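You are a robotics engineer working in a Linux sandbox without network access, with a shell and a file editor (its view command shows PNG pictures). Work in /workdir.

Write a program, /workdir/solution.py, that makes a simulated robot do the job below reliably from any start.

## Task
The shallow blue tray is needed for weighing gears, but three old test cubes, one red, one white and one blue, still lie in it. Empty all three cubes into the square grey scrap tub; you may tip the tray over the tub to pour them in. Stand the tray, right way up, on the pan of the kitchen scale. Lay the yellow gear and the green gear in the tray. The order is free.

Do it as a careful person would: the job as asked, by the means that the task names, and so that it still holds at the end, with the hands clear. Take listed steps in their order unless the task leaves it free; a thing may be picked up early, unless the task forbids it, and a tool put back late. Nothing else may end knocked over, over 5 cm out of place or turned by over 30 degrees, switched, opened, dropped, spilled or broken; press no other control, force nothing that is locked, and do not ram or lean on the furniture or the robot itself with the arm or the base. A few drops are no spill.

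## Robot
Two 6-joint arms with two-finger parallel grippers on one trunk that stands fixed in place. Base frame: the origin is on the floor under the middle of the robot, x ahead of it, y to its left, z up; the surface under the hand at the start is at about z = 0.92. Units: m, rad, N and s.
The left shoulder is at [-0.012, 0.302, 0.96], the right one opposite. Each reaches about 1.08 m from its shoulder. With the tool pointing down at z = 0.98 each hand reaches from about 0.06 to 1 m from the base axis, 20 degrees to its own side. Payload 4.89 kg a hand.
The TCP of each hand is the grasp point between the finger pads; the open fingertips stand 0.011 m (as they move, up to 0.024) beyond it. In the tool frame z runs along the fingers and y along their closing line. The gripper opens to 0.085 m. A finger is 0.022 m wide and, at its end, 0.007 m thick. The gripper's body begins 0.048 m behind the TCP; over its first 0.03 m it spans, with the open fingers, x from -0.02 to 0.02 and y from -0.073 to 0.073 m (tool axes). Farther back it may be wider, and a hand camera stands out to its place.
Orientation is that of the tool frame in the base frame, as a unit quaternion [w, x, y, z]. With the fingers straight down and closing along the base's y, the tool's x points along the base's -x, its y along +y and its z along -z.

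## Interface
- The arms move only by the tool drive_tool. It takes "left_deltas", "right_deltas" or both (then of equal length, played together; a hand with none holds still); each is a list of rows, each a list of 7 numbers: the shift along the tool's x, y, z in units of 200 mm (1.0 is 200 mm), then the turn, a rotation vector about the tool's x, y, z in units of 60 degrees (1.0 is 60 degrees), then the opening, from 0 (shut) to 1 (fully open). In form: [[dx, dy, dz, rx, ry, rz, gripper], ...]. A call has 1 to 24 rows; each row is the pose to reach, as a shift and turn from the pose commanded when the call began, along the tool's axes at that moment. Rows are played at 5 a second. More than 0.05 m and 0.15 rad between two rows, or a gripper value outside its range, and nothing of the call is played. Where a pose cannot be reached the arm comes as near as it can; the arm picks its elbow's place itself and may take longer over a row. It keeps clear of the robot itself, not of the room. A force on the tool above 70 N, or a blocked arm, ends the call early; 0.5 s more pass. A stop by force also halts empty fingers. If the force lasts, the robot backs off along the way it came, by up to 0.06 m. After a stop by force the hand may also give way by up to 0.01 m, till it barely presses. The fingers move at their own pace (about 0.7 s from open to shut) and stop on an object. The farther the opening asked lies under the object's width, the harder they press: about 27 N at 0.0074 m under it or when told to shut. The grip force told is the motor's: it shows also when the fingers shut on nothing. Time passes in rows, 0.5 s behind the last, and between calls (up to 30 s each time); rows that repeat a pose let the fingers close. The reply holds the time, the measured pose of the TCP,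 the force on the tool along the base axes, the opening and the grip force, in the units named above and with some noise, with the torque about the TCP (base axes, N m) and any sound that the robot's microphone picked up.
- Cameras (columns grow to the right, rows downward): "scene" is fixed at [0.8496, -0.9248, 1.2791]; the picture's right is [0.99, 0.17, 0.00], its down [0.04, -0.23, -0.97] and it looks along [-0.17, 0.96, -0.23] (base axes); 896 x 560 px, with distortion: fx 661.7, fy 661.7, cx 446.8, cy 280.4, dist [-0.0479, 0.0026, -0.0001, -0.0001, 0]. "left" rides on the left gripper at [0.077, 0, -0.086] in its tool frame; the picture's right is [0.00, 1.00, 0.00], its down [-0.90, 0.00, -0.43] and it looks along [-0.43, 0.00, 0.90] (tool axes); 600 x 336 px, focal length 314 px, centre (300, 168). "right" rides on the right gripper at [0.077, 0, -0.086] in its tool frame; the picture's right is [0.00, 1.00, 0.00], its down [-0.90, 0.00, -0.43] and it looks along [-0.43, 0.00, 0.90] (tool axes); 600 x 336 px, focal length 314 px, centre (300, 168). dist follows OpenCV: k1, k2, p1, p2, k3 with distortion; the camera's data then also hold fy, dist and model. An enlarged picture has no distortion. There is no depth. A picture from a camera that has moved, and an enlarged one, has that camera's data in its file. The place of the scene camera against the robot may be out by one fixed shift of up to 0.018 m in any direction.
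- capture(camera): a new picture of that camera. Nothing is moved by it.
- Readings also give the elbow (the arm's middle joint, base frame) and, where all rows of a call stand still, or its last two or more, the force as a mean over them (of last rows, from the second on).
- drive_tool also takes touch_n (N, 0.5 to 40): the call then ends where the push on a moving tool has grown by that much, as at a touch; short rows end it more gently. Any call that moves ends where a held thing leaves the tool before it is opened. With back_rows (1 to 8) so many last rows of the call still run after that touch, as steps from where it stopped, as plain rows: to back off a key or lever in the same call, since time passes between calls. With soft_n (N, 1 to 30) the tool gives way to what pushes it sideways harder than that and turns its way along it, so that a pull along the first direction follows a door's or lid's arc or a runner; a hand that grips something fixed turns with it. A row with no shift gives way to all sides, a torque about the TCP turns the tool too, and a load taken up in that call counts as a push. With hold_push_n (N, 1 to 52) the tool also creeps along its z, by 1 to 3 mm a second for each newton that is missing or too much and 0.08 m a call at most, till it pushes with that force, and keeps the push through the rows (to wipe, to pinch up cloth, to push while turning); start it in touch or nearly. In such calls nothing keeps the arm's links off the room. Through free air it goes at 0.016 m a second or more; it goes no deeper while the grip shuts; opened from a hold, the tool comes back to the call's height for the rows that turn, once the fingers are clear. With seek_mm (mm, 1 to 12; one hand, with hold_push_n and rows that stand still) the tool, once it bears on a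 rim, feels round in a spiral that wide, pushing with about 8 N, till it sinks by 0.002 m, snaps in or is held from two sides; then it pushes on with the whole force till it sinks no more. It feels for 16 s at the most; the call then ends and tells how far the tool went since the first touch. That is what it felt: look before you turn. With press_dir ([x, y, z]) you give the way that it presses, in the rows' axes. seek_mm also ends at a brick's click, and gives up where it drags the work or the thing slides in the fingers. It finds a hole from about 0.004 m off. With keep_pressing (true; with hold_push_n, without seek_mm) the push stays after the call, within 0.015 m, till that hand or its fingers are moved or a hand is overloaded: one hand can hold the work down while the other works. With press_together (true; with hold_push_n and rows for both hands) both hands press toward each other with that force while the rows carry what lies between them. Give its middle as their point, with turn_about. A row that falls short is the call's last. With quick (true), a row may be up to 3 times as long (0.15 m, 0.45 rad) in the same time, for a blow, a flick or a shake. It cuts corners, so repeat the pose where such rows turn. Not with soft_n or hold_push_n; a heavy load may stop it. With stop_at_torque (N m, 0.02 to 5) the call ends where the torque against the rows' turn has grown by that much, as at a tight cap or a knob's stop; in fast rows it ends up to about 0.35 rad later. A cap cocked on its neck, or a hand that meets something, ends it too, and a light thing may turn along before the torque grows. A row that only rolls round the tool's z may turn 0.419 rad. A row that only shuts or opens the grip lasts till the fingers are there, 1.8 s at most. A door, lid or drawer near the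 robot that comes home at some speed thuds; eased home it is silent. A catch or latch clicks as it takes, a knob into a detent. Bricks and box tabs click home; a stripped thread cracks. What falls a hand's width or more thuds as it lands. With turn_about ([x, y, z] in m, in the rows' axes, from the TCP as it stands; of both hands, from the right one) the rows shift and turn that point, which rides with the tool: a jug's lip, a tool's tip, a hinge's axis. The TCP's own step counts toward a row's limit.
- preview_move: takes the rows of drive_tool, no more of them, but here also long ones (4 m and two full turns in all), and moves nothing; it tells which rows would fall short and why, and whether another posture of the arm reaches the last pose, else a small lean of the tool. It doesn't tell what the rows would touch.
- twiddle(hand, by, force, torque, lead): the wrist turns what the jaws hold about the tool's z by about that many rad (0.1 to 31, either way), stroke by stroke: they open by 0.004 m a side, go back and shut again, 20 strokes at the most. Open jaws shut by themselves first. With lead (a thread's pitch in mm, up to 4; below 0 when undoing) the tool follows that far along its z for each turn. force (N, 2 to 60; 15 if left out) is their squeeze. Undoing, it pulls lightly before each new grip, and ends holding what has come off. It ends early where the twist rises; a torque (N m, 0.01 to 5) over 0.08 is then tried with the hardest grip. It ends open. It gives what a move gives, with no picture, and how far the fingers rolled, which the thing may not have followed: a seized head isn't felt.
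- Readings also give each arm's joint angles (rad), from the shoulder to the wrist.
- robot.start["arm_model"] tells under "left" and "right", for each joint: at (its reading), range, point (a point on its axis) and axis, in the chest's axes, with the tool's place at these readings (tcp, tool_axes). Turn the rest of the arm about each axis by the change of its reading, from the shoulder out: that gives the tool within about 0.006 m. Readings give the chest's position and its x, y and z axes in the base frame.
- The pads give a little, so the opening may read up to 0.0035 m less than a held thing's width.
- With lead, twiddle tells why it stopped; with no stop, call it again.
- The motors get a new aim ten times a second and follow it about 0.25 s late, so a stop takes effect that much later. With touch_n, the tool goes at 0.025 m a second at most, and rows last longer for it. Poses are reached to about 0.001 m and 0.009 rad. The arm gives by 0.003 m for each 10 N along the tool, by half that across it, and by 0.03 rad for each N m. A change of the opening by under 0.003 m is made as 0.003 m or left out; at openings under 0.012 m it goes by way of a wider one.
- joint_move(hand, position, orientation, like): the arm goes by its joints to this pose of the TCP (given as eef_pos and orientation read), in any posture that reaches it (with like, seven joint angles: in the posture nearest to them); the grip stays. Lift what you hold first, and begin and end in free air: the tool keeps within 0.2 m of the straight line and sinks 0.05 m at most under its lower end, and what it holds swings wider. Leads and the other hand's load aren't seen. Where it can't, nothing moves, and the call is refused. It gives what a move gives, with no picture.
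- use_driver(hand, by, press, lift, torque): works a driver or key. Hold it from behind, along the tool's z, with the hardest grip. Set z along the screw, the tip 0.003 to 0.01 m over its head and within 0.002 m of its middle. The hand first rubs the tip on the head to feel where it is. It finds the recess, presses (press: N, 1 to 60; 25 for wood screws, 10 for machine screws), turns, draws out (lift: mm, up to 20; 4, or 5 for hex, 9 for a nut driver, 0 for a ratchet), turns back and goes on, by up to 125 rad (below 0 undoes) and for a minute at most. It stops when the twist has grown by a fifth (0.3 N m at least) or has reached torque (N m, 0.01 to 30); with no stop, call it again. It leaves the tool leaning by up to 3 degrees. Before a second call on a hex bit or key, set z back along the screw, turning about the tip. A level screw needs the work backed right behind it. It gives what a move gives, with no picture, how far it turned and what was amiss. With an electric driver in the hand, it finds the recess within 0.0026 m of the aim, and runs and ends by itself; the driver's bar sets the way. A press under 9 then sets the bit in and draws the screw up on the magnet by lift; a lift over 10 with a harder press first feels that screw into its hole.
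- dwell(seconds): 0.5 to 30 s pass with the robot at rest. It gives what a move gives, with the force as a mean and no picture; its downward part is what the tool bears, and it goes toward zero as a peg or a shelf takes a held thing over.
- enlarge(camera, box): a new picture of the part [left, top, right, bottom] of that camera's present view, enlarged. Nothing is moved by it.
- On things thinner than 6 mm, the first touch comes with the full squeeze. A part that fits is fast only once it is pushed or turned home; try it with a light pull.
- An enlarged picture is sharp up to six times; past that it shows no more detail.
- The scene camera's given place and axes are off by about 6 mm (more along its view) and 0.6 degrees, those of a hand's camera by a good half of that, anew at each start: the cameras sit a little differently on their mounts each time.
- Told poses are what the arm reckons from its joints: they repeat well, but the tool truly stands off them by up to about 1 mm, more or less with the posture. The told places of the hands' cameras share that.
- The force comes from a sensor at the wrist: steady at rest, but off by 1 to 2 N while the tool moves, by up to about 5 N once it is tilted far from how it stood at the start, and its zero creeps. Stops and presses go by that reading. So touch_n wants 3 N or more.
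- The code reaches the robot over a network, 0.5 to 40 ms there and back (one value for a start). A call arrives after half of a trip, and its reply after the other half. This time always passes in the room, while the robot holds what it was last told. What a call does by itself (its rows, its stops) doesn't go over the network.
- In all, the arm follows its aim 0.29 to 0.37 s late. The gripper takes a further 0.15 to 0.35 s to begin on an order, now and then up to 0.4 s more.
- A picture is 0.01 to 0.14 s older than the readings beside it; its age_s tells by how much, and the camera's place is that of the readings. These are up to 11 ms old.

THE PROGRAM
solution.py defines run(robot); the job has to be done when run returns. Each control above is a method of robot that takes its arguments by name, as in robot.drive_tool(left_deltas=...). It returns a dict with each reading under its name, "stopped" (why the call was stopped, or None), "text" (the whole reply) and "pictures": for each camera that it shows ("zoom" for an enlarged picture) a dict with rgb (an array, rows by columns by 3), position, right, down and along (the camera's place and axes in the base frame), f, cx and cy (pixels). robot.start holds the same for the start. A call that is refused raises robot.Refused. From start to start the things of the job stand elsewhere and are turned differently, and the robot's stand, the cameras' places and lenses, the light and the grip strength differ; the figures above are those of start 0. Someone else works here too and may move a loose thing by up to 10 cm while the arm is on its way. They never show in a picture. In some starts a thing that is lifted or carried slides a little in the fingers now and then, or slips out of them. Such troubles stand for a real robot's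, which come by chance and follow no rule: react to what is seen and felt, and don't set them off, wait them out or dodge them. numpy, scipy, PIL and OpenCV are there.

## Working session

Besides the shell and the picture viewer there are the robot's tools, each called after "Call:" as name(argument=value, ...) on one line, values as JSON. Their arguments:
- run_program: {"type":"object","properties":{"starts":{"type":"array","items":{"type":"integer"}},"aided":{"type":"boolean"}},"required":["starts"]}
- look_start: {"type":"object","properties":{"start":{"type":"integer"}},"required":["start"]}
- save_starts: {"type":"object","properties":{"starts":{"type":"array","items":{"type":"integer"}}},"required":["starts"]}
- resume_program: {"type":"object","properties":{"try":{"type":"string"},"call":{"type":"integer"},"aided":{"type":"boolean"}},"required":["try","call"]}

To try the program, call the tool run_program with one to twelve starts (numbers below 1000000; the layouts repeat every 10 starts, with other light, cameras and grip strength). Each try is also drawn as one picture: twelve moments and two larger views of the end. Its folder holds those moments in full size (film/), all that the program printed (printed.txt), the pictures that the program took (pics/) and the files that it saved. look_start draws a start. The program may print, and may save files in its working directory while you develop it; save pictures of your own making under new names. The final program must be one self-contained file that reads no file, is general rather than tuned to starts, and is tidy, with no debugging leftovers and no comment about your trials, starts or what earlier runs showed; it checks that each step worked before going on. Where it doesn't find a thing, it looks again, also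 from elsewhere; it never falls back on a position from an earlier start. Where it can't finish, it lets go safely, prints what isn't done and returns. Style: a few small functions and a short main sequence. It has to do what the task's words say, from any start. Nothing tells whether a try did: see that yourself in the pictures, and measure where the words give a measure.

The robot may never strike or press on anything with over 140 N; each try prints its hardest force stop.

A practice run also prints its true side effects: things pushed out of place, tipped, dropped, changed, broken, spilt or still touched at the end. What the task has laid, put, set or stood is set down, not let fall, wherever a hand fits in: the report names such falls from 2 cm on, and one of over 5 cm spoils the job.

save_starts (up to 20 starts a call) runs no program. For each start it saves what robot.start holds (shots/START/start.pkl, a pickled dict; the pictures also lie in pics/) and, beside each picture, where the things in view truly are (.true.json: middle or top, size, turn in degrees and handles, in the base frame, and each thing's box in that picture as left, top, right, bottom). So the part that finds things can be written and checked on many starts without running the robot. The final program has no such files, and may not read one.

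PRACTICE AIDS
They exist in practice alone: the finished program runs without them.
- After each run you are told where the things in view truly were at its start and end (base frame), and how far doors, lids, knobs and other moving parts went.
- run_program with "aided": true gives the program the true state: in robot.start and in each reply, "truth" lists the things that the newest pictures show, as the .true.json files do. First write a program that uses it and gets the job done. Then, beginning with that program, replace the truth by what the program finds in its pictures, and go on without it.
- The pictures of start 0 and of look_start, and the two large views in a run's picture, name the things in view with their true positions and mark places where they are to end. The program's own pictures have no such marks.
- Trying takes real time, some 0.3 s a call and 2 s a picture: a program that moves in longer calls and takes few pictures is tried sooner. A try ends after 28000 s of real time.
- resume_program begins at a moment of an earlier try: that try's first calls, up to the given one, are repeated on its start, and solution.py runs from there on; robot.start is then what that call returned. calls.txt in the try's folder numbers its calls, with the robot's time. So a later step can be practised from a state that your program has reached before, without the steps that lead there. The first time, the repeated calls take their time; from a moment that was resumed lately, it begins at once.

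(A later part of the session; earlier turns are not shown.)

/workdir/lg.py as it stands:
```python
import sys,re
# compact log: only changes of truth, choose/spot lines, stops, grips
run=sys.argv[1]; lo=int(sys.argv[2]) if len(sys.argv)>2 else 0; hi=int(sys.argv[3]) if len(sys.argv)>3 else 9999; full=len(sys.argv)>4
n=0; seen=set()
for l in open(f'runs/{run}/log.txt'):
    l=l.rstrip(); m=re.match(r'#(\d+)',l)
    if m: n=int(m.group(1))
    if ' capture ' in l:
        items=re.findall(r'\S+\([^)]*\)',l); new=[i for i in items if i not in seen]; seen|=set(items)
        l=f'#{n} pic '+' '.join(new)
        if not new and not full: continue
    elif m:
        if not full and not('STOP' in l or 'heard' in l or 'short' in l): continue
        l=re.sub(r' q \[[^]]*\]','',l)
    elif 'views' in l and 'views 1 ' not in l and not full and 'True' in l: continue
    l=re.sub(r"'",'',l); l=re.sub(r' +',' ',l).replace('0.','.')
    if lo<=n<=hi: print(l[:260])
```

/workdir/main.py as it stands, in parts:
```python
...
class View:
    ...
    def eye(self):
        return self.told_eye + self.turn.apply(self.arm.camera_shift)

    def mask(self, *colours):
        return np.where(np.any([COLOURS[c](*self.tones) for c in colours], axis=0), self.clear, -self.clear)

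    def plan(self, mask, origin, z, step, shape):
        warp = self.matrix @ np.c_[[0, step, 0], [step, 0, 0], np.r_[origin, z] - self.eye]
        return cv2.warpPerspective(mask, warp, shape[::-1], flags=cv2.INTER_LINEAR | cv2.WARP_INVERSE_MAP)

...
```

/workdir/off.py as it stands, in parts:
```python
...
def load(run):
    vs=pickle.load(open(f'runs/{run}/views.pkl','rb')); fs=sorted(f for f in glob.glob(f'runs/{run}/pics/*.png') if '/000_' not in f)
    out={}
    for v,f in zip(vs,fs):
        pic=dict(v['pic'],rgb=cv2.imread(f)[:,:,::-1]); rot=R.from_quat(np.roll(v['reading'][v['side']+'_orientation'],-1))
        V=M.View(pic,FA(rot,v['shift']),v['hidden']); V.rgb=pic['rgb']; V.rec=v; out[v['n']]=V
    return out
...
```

Call:
run_program(starts=[0,2,3,5,8], aided=true)

```text
start 0: the program ran to its end; ended at 33 s after 30 calls; force stops 0; side effects: none; picture: runs/005_start0/film.png
truly, at the start (base frame, m): test cube middle [0.565, -0.185, 0.934], turned -90.0 degrees; scrap tub middle [0.503, 0.004, 0.95], turned 157.0 degrees; test cube middle [0.515, -0.23, 0.934], turned -90.0 degrees; test cube middle [0.565, -0.275, 0.934], turned -90.0 degrees; parts tray middle [0.54, -0.23, 0.935], turned -90.0 degrees; kitchen scale pan top [0.808, 0.2, 0.938], turned -88.0 degrees; gear middle [0.875, -0.083, 0.928], turned -19.0 degrees; parts tray top [0.54, -0.23, 0.924], turned -90.0 degrees; gear middle [1.068, -0.216, 0.928], turned 69.0 degrees; support scrap middle [0.492, 0.011, 0.93], turned 169.0 degrees; support scrap middle [0.504, -0.023, 0.93], turned -171.0 degrees; support scrap middle [0.527, 0.015, 0.93], turned 149.0 degrees; sanding block middle [0.72, -0.26, 0.935], turned -5.0 degrees; kitchen scale tare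 button middle [0.706, 0.142, 0.939], slid to -0.0 (shut 0.0, open 0.002); hex key middle [0.7, 0.025, 0.922], turned -20.0 degrees; printed block middle [0.73, -0.16, 0.935], turned -96.0 degrees
truly, at the end (base frame, m): test cube middle [0.565, -0.185, 0.934], turned -90.0 degrees; scrap tub middle [0.503, 0.004, 0.95], turned 157.0 degrees; test cube middle [0.515, -0.23, 0.934], turned -90.0 degrees; test cube middle [0.565, -0.275, 0.934], turned -90.0 degrees; parts tray middle [0.54, -0.23, 0.935], turned -90.0 degrees; kitchen scale pan top [0.808, 0.2, 0.938], turned -88.0 degrees; gear middle [0.875, -0.083, 0.928], turned -19.0 degrees; parts tray top [0.54, -0.23, 0.924], turned -90.0 degrees; gear middle [1.068, -0.216, 0.928], turned 69.0 degrees; kitchen scale tare button middle [0.706, 0.142, 0.939], slid to -0.0 (shut 0.0, open 0.002); kitchen scale middle [0.79, 0.2, 0.929], turned -88.0 degrees; desiccant cup middle [0.78, -0.045, 0.958], turned -90.0 degrees; hex key middle [0.7, 0.025, 0.922], turned -20.0 degrees; dryer start key middle [0.792, 0.387, 0.962], slid to -0.0 (shut 0.0, open 0.002); filament spool middle [1.07, 0.11, 0.953], turned -75.0 degrees; printed block middle [0.73, -0.16, 0.935], turned -96.0 degrees
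truly, parts that move: kitchen scale tare button slides from 0 (shut) to 2 (open) mm: -0 at the start, -0 to -0 on the way, -0 at the end; dryer start key slides from 0 (shut) to 2 (open) mm: -0 at the start, -0 to -0 on the way, -0 at the end; filament dryer lid turns from 0 (shut) to 100 (open) degrees: -0 at the start, -0 to -0 on the way, -0 at the end; dryer heat dial turns from -90 (shut) to 90 (open) degrees: -90 at the start, -90 to -90 on the way, -90 at the end

start 2: the program ran to its end; ended at 34 s after 30 calls; force stops 0; side effects: none; picture: runs/005_start2/film.png
truly, at the start (base frame, m): test cube middle [0.565, -0.135, 0.934], turned -90.0 degrees; scrap tub middle [0.548, 0.014, 0.95], turned -101.0 degrees; test cube middle [0.515, -0.18, 0.934], turned -90.0 degrees; test cube middle [0.565, -0.225, 0.934], turned -90.0 degrees; parts tray middle [0.54, -0.18, 0.935], turned -90.0 degrees; kitchen scale pan top [0.808, 0.25, 0.938], turned -88.0 degrees; gear middle [1.046, -0.169, 0.928], turned 169.0 degrees; parts tray top [0.54, -0.18, 0.924], turned -90.0 degrees; gear middle [0.862, 0.018, 0.928], turned -86.0 degrees; support scrap middle [0.532, 0.035, 0.93], turned -109.0 degrees; kitchen scale tare button middle [0.706, 0.192, 0.939], slid to -0.0 (shut 0.0, open 0.002); support scrap middle [0.574, 0.021, 0.93], turned -69.0 degrees; support scrap middle [0.544, 0.002, 0.93], turned -89.0 degrees; hex key middle [0.7, 0.075, 0.922], turned -20.0 degrees; kitchen scale middle [0.79, 0.25, 0.929], turned -88.0 degrees; desiccant cup middle [0.78, 0.005, 0.958], turned -90.0 degrees
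truly, at the end (base frame, m): test cube middle [0.565, -0.135, 0.934], turned -90.0 degrees; scrap tub middle [0.548, 0.014, 0.95], turned -101.0 degrees; test cube middle [0.515, -0.18, 0.934], turned -90.0 degrees; test cube middle [0.565, -0.225, 0.934], turned -90.0 degrees; parts tray middle [0.54, -0.18, 0.935], turned -90.0 degrees; kitchen scale pan top [0.808, 0.25, 0.938], turned -88.0 degrees; gear middle [1.046, -0.169, 0.928], turned 169.0 degrees; parts tray top [0.54, -0.18, 0.924], turned -90.0 degrees; gear middle [0.862, 0.018, 0.928], turned -86.0 degrees; desiccant cup middle [0.78, 0.005, 0.958], turned -90.0 degrees; kitchen scale tare button middle [0.706, 0.192, 0.939], slid to -0.0 (shut 0.0, open 0.002); hex key middle [0.7, 0.075, 0.922], turned -20.0 degrees; kitchen scale middle [0.79, 0.25, 0.929], turned -88.0 degrees; printed block middle [0.73, -0.11, 0.935], turned -96.0 degrees; gear middle [0.84, -0.11, 0.928], turned -90.0 degrees; support scrap middle [0.574, 0.021, 0.93], turned -69.0 degrees
truly, parts that move: kitchen scale tare button slides from 0 (shut) to 2 (open) mm: -0 at the start, -0 to -0 on the way, -0 at the end; dryer start key slides from 0 (shut) to 2 (open) mm: -0 at the start, -0 to -0 on the way, -0 at the end

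start 3: the program ran to its end; ended at 34 s after 30 calls; force stops 0; side effects: none; picture: runs/005_start3/film.png
truly, at the start (base frame, m): test cube middle [0.415, -0.085, 0.934], turned -90.0 degrees; scrap tub middle [0.428, 0.162, 0.95], turned 129.0 degrees; test cube middle [0.365, -0.13, 0.934], turned -90.0 degrees; test cube middle [0.415, -0.175, 0.934], turned -90.0 degrees; parts tray middle [0.39, -0.13, 0.935], turned -90.0 degrees; kitchen scale pan top [0.658, 0.301, 0.938], turned -88.0 degrees; gear middle [0.884, -0.239, 0.928], turned 100.0 degrees; parts tray top [0.39, -0.13, 0.924], turned -90.0 degrees; gear middle [0.902, -0.074, 0.928], turned 155.0 degrees; kitchen scale tare button middle [0.556, 0.242, 0.939], slid to -0.0 (shut 0.0, open 0.002); support scrap middle [0.455, 0.16, 0.93], turned 121.0 degrees; hex key middle [0.55, 0.125, 0.922], turned -20.0 degrees; support scrap middle [0.421, 0.173, 0.93], turned 141.0 degrees; desiccant cup middle [0.63, 0.055, 0.958], turned -90.0 degrees; kitchen scale middle [0.64, 0.3, 0.929], turned -88.0 degrees; printed block middle [0.58, -0.06, 0.935], turned -96.0 degrees
truly, at the end (base frame, m): test cube middle [0.415, -0.085, 0.934], turned -90.0 degrees; scrap tub middle [0.428, 0.162, 0.95], turned 129.0 degrees; test cube middle [0.365, -0.13, 0.934], turned -90.0 degrees; test cube middle [0.415, -0.175, 0.934], turned -90.0 degrees; parts tray middle [0.39, -0.13, 0.935], turned -90.0 degrees; kitchen scale pan top [0.658, 0.301, 0.938], turned -88.0 degrees; gear middle [0.884, -0.239, 0.928], turned 100.0 degrees; parts tray top [0.39, -0.13, 0.924], turned -90.0 degrees; gear middle [0.902, -0.074, 0.928], turned 155.0 degrees; jar lid middle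 [0.96, 0.04, 1.024], turned -90.0 degrees; filament spool middle [0.92, 0.21, 0.953], turned -75.0 degrees; desiccant jar middle [0.96, 0.04, 0.974], turned -90.0 degrees; desiccant cup middle [0.63, 0.055, 0.958], turned -90.0 degrees; printed bracket middle [0.8, -0.08, 0.933], turned -90.0 degrees; gear middle [0.69, -0.06, 0.928], turned -90.0 degrees; kitchen scale middle [0.64, 0.3, 0.929], turned -88.0 degrees
truly, parts that move: kitchen scale tare button slides from 0 (shut) to 2 (open) mm: -0 at the start, -0 to -0 on the way, -0 at the end; dryer start key slides from 0 (shut) to 2 (open) mm: -0 at the start, -0 to -0 on the way, -0 at the end; dryer heat dial turns from -90 (shut) to 90 (open) degrees: -90 at the start, -90 to -90 on the way, -90 at the end; spray bottle trigger turns from 0 (shut) to 20 (open) degrees: -0 at the start, -0 to -0 on the way, -0 at the end; filament dryer lid turns from 0 (shut) to 100 (open) degrees: -0 at the start, -0 to -0 on the way, -0 at the end

start 5: the program ran to its end; ended at 34 s after 30 calls; force stops 0; side effects: none; picture: runs/005_start5/film.png
truly, at the start (base frame, m): test cube middle [0.515, -0.135, 0.934], turned -90.0 degrees; scrap tub middle [0.469, 0.265, 0.95], turned 112.0 degrees; test cube middle [0.465, -0.18, 0.934], turned -90.0 degrees; test cube middle [0.515, -0.225, 0.934], turned -90.0 degrees; parts tray middle [0.49, -0.18, 0.935], turned -90.0 degrees; kitchen scale pan top [0.758, 0.25, 0.938], turned -88.0 degrees; gear middle [1.035, -0.214, 0.928], turned 35.0 degrees; parts tray top [0.49, -0.18, 0.924], turned -90.0 degrees; gear middle [0.958, -0.122, 0.928], turned 161.0 degrees; support scrap middle [0.451, 0.245, 0.93], turned 144.0 degrees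; support scrap middle [0.494, 0.255, 0.93], turned 104.0 degrees; support scrap middle [0.466, 0.278, 0.93], turned 124.0 degrees; kitchen scale tare button middle [0.656, 0.192, 0.939], slid to -0.0 (shut 0.0, open 0.002); hex key middle [0.65, 0.075, 0.922], turned -20.0 degrees; sanding block middle [0.67, -0.21, 0.935], turned -5.0 degrees; desiccant cup middle [0.73, 0.005, 0.958], turned -90.0 degrees
truly, at the end (base frame, m): test cube middle [0.515, -0.135, 0.934], turned -90.0 degrees; scrap tub middle [0.469, 0.265, 0.95], turned 112.0 degrees; test cube middle [0.465, -0.18, 0.934], turned -90.0 degrees; test cube middle [0.515, -0.225, 0.934], turned -90.0 degrees; parts tray middle [0.49, -0.18, 0.935], turned -90.0 degrees; kitchen scale pan top [0.758, 0.25, 0.938], turned -88.0 degrees; gear middle [1.035, -0.214, 0.928], turned 35.0 degrees; parts tray top [0.49, -0.18, 0.924], turned -90.0 degrees; gear middle [0.958, -0.122, 0.928], turned 161.0 degrees; desiccant cup middle [0.73, 0.005, 0.958], turned -90.0 degrees; kitchen scale middle [0.74, 0.25, 0.929], turned -88.0 degrees; kitchen scale tare button middle [0.656, 0.192, 0.939], slid to -0.0 (shut 0.0, open 0.002); hex key middle [0.65, 0.075, 0.922], turned -20.0 degrees; filament spool middle [1.02, 0.16, 0.953], turned -75.0 degrees; jar lid middle [1.06, -0.01, 1.024], turned -90.0 degrees; gear middle [0.79, -0.11, 0.928], turned -90.0 degrees
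truly, parts that move: kitchen scale tare button slides from 0 (shut) to 2 (open) mm: -0 at the start, -0 to -0 on the way, -0 at the end; spray bottle trigger turns from 0 (shut) to 20 (open) degrees: -0 at the start, -0 to -0 on the way, -0 at the end; dryer start key slides from 0 (shut) to 2 (open) mm: -0 at the start, -0 to -0 on the way, -0 at the end; filament dryer lid turns from 0 (shut) to 100 (open) degrees: -0 at the start, -0 to -0 on the way, -0 at the end

start 8: the program ran to its end; ended at 35 s after 30 calls; force stops 0; side effects: none; picture: runs/005_start8/film.png
truly, at the start (base frame, m): test cube middle [0.515, -0.185, 0.934], turned -90.0 degrees; scrap tub middle [0.488, 0.046, 0.95], turned -54.0 degrees; test cube middle [0.465, -0.23, 0.934], turned -90.0 degrees; test cube middle [0.515, -0.275, 0.934], turned -90.0 degrees; parts tray middle [0.49, -0.23, 0.935], turned -90.0 degrees; kitchen scale pan top [0.758, 0.201, 0.938], turned -88.0 degrees; gear middle [1.023, -0.24, 0.928], turned 150.0 degrees; parts tray top [0.49, -0.23, 0.924], turned -90.0 degrees; gear middle [0.831, -0.006, 0.928], turned -163.0 degrees; support scrap middle [0.462, 0.049, 0.93], turned -62.0 degrees; support scrap middle [0.494, 0.034, 0.93], turned -42.0 degrees; support scrap middle [0.501, 0.069, 0.93], turned -22.0 degrees; kitchen scale tare button middle [0.656, 0.142, 0.939], slid to -0.0 (shut 0.0, open 0.002); sanding block middle [0.67, -0.26, 0.935], turned -5.0 degrees; hex key middle [0.65, 0.025, 0.922], turned -20.0 degrees; printed block middle [0.68, -0.16, 0.935], turned -96.0 degrees
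truly, at the end (base frame, m): test cube middle [0.515, -0.185, 0.934], turned -90.0 degrees; scrap tub middle [0.488, 0.046, 0.95], turned -54.0 degrees; test cube middle [0.465, -0.23, 0.934], turned -90.0 degrees; test cube middle [0.515, -0.275, 0.934], turned -90.0 degrees; parts tray middle [0.49, -0.23, 0.935], turned -90.0 degrees; kitchen scale pan top [0.758, 0.201, 0.938], turned -88.0 degrees; gear middle [1.023, -0.24, 0.928], turned 150.0 degrees; parts tray top [0.49, -0.23, 0.924], turned -90.0 degrees; gear middle [0.831, -0.006, 0.928], turned -163.0 degrees; kitchen scale middle [0.74, 0.2, 0.929], turned -88.0 degrees; kitchen scale tare button middle [0.656, 0.142, 0.939], slid to -0.0 (shut 0.0, open 0.002); desiccant cup middle [0.73, -0.045, 0.958], turned -90.0 degrees; hex key middle [0.65, 0.025, 0.922], turned -20.0 degrees; filament spool middle [1.02, 0.11, 0.953], turned -75.0 degrees; jar lid middle [1.06, -0.06, 1.024], turned -90.0 degrees; gear middle [0.79, -0.16, 0.928], turned -90.0 degrees
truly, parts that move: kitchen scale tare button slides from 0 (shut) to 2 (open) mm: -0 at the start, -0 to -0 on the way, -0 at the end; dryer start key slides from 0 (shut) to 2 (open) mm: -0 at the start, -0 to -0 on the way, -0 at the end; filament dryer lid turns from 0 (shut) to 100 (open) degrees: -0 at the start, -0 to -0 on the way, -0 at the end; dryer heat dial turns from -90 (shut) to 90 (open) degrees: -90 at the start, -90 to -90 on the way, -90 at the end
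```

```bash
cd /workdir; cat > st.py <<'E'
from off import *
from scipy import ndimage
import time
def cloud(a,b,block=5,P=(8,64),uniq=10,debug=False):
    """points seen in two views that stand side by side"""
    base=b.eye-a.eye; 
    # warp b onto a through the table plane, in a rectified frame
    right=base/np.linalg.norm(base); along=a.matrix[2]-right*(a.matrix[2]@right); along/=np.linalg.norm(along)
    K=np.array([[314,0,300],[0,314,168],[0,0,1.]])@np.array([right,np.cross(along,right),along])
    ims=[]
    for v in (a,b):
        H=K@np.linalg.inv(v.matrix)
        ims.append(cv2.warpPerspective(np.dstack([cv2.GaussianBlur(v.rgb,(0,0),0.7),(v.clear*255).astype(np.uint8)]),H,(600,336)))
    pad=lambda im: cv2.copyMakeBorder(np.ascontiguousarray(im[...,:3]),0,0,96,0,cv2.BORDER_REPLICATE)
    sg=cv2.StereoSGBM_create(0,96,block,P1=P[0]*3*block**2,P2=P[1]*3*block**2,disp12MaxDiff=1,uniquenessRatio=uniq,speckleWindowSize=60,speckleRange=1,preFilterCap=31,mode=cv2.STEREO_SGBM_MODE_HH)
    d=sg.compute(pad(ims[0]),pad(ims[1]))[:,96:]/16
    v,u=np.indices(d.shape)
    ok=(d>8)&(ims[0][...,3]>254)&(u-d>2)&(ims[1][v,np.clip(u-d,0,599).astype(int),3]>254)
    pts=a.eye+(np.dstack([u,v,np.ones_like(u)])@np.linalg.inv(K).T)*(314*np.linalg.norm(base)/np.maximum(d,1))[...,None]
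    return (pts,ok,ims[0][...,:3]) if debug else pts[ok]
def col(h): return cv2.applyColorMap(((h+0.01)/0.14*255).clip(0,255).astype(np.uint8),cv2.COLORMAP_TURBO)
if __name__=='__main__':
    import sys
    V=list(load('005_start'+sys.argv[1]).values()); ims=[];t0=time.time()
    for i in (0,2,3,6):
        pts,ok,im=cloud(V[2*i],V[2*i+1],debug=True); c=col(pts[...,2]-.92); c[~ok]=0
        h=(pts[...,2]-.92)[ok]; print(np.percentile(h[abs(h)<.02],[5,25,50,75]).round(4))
        ims.append(np.hstack([im[:,:,::-1],c]))
    print(time.time()-t0)
    cv2.imwrite('v/h.png',np.vstack(ims))
E
python st.py 2
```

```text
[-0.0136 -0.0052  0.0013  0.0073]
[-0.0089  0.0008  0.0057  0.0094]
[-0.0119 -0.0025  0.0022  0.0065]
[0.0048 0.0079 0.0098 0.0122]
0.5387756824493408
```

View /workdir/v/h.png

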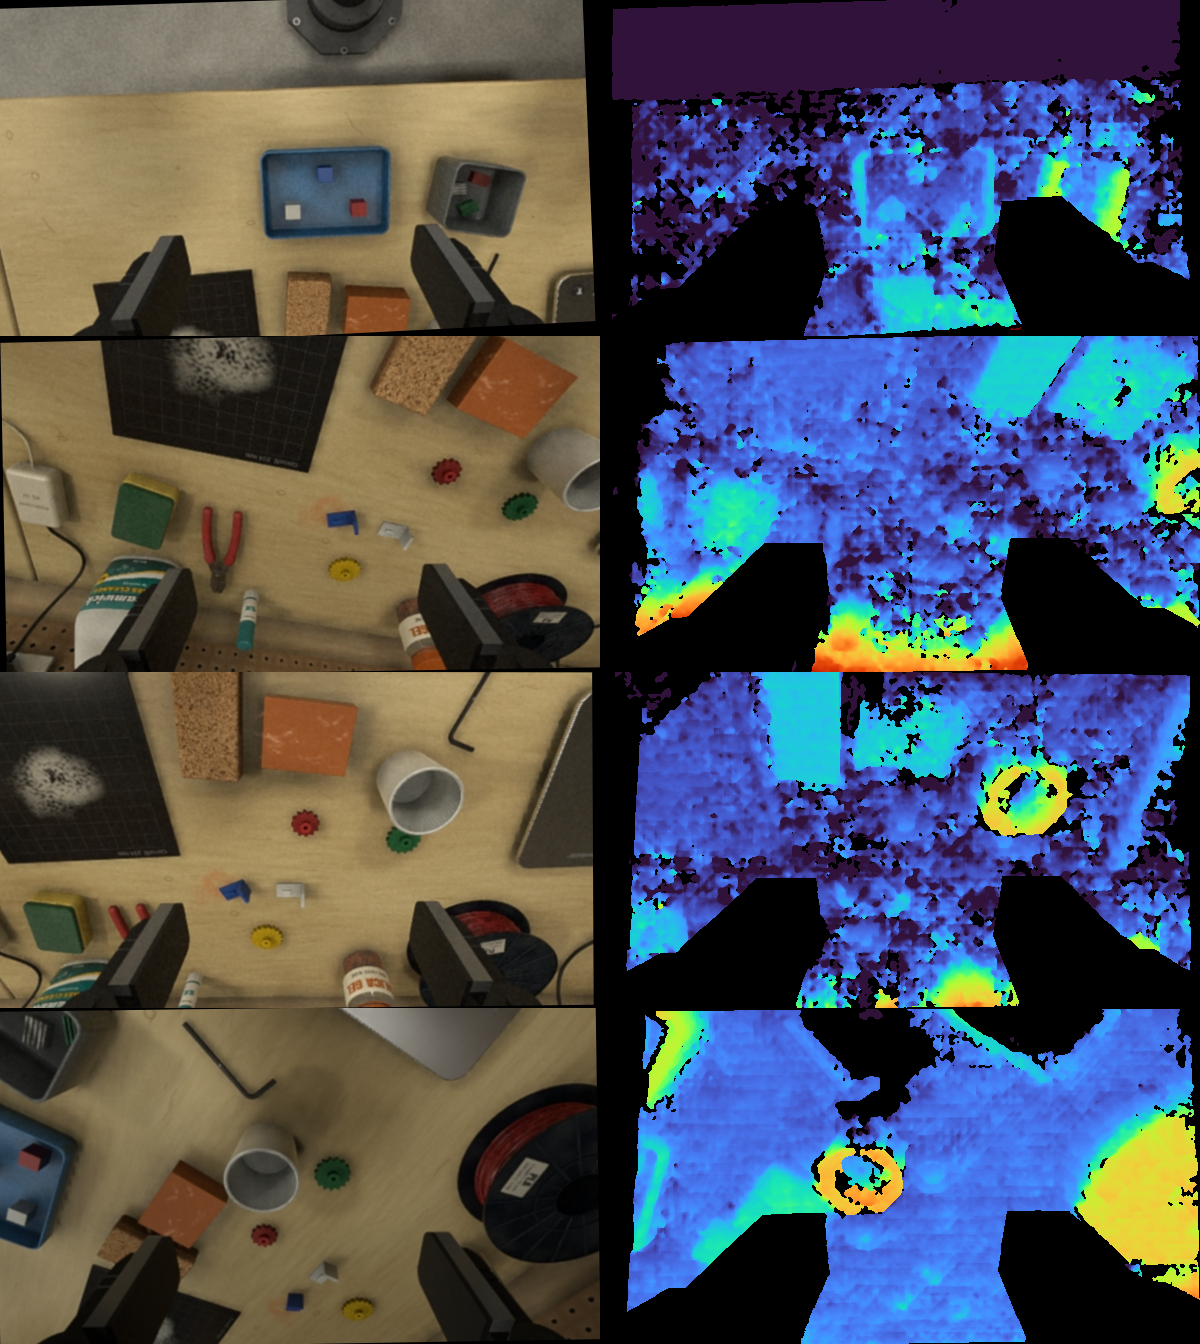

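```bash
cd /workdir; cat > st2.py <<'E'
from off import *
from scipy import ndimage
import time,sys
def relief(a,b,block=5):
    tab=lambda v: v.matrix@np.c_[[1,0,0],[0,1,0],[0,0,M.TABLE]-v.eye]
    size=a.clear.shape[::-1]
    warp=tab(a)@np.linalg.inv(tab(b))
    pair=[cv2.GaussianBlur(a.rgb,(0,0),0.8),cv2.warpPerspective(cv2.GaussianBlur(b.rgb,(0,0),0.8),warp,size)]
    clear=cv2.warpPerspective(b.clear,warp,size)
    pair=[cv2.copyMakeBorder(im,0,0,64,8,cv2.BORDER_REPLICATE) for im in pair]
    sg=cv2.StereoSGBM_create(-8,64,block,P1=48*block**2,P2=300*block**2,disp12MaxDiff=1,uniquenessRatio=8,speckleWindowSize=60,speckleRange=1,preFilterCap=31,mode=cv2.STEREO_SGBM_MODE_HH)
    d=sg.compute(*pair)[:,64:-8]/16
    v,u=np.indices(d.shape)
    ok=(d>-8)&(a.clear>0)&(clear[v,np.clip(u-d,0,size[0]-1).astype(int)]>0.99)
    wood=a.mask('wood')>0
    d-=np.median(d[ok&wood])
    depth=1/(np.dstack([u,v,np.ones_like(u)])@np.linalg.inv(tab(a))[2])
    s=d*depth/(314*np.linalg.norm(b.eye-a.eye))
    h=(a.eye[2]-M.TABLE)*s/(1+s)
    h=np.where(ok,h,np.nan)
    h[wood&(h<0.025)]=0
    return h
def col(h): return cv2.applyColorMap(((np.nan_to_num(h,nan=-1)+0.01)/0.14*255).clip(0,255).astype(np.uint8),cv2.COLORMAP_TURBO)
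def fuse(A,R):
    H=np.zeros(M.GRID_SHAPE)
    for z in M.LAYERS:
        votes=0
        for v,h in zip(A,R):
            m=np.where(abs(h-z)<0.006,1,np.where(h<z,-1.,0)).astype(np.float32)
            votes=votes+v.plan(m,M.GRID_ORIGIN,M.TABLE+z,M.GRID_STEP,M.GRID_SHAPE)
        H[votes>0.5]=z-0.004
    return H
if __name__=='__main__':
    ims=[]
    for s in (0,2,3,5,8):
        V=list(load(f'005_start{s}').values());t0=time.time()
        A=V[::2]; R=[relief(a,b) for a,b in zip(V[::2],V[1::2])]; t1=time.time()
        H=fuse(A,R); print(t1-t0,time.time()-t1)
        ims.append(cv2.resize(col(H)[::-1,::-1],None,fx=2,fy=2,interpolation=0))
    ims.append(ims[0]*0)
    cv2.imwrite('v/h.png',np.vstack([np.hstack(ims[i:i+3]) for i in range(0,6,3)]))
E
python st2.py
```

```text
0.5883452892303467 0.32196617126464844
0.6015284061431885 0.3338606357574463
0.582277774810791 0.3011338710784912
0.4652400016784668 0.2830617427825928
0.538151741027832 0.30374908447265625
```

View /workdir/v/h.png

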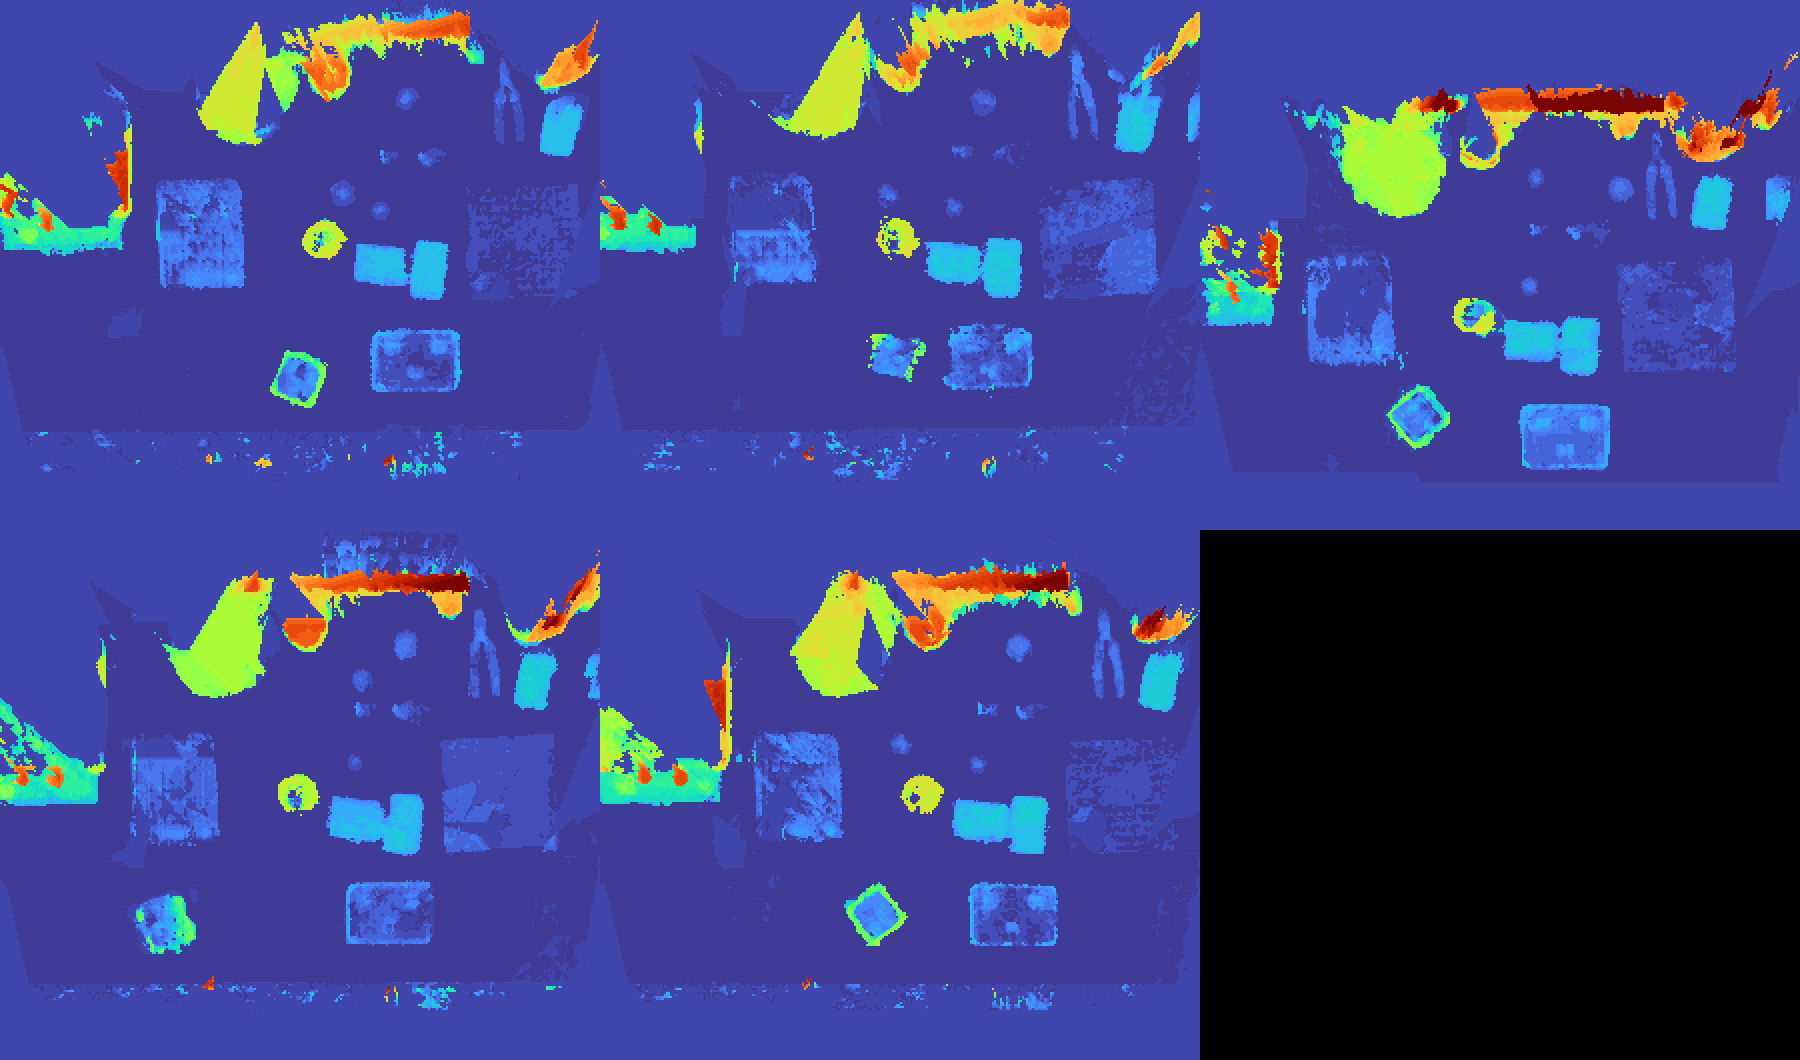

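```bash
cd /workdir; python lg.py 004_start0 200 212 full | cut -c1-200; grep -n "" runs/004_start0/calls.txt | sed -n '205,210p' | cut -c1-300
```

```text
#200 pic gear.044(.551,-.201,.932,157)
 spot green gear True [ .8435 .5502 -.2022 . ] views 1 foot .924
 choose left [ .481 -.232 .953 1.56 . ] {value: -27.9669, space: -.0314, ball: 18.0, excess: -.0926, roll: 2.3841}
#201 t452.2 r rows23 g1.00 [.3488, -.5189, 1.2509] gap .0853 F [-.4, .0, .5]
#202 t457.8 l rows24 g.35 [.4652, -.1457, 1.116] gap .0305 F [.2, -1.2, -.2]
#203 t459.6 l rows6 g.35 [.481, -.2315, 1.0327] gap .0305 F [.3, -.9, -.9]
#204 pic 
 spot tray True [ .903 .5407 -.2299 1.56 ] views 1 foot .92
#205 t46.8 l rows1 g.35 [.4825, -.2292, 1.0029] gap .0305 F [.4, -.9, -.5]
#206 t463.6 l rows11 g.35 touch [.4822, -.2296, .9533] gap .0305 F [.2, -.5, .2]
#207 t465.6 l rows3 g.00 [.4822, -.2296, .9533] gap .0027 F [.3, -.7, .2]
 choose left [.748 .196 .971 1.609 .003] {value: -1.3988, space: .0047, ball: 16.0, excess: -.1344, roll: 1.7394}
#208 t467.6 l rows3 g.00 [.4828, -.2288, .9838] gap .0027 F [.7, -1.4, -1.5]
#209 t473.0 l rows24 g.00 [.6865, .097, 1.0472] gap .0027 F [-.9, -1.0, -1.3]
#210 t475.0 l rows7 g.00 [.7474, .1956, 1.0477] gap .0027 F [.0, -1.4, -1.2]
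#211 pic tray(.806,.198,1.029,-88) gear.052(.809,.169,1.027,-106) gear.044(.814,.227,1.026,160)
 spot scale False [.4424 .7906 .1955 3.1375] views 1 foot .92
 spot scale False [.4424 .7906 .1955 3.1375] views 1 foot .92
#212 pic tray(.806,.198,1.03,-88)
205:205 460.8 s drive_tool
206:206 463.6 s drive_tool
207:207 465.6 s drive_tool
208:208 467.6 s drive_tool
209:209 473.0 s drive_tool
210:210 475.0 s drive_tool
```

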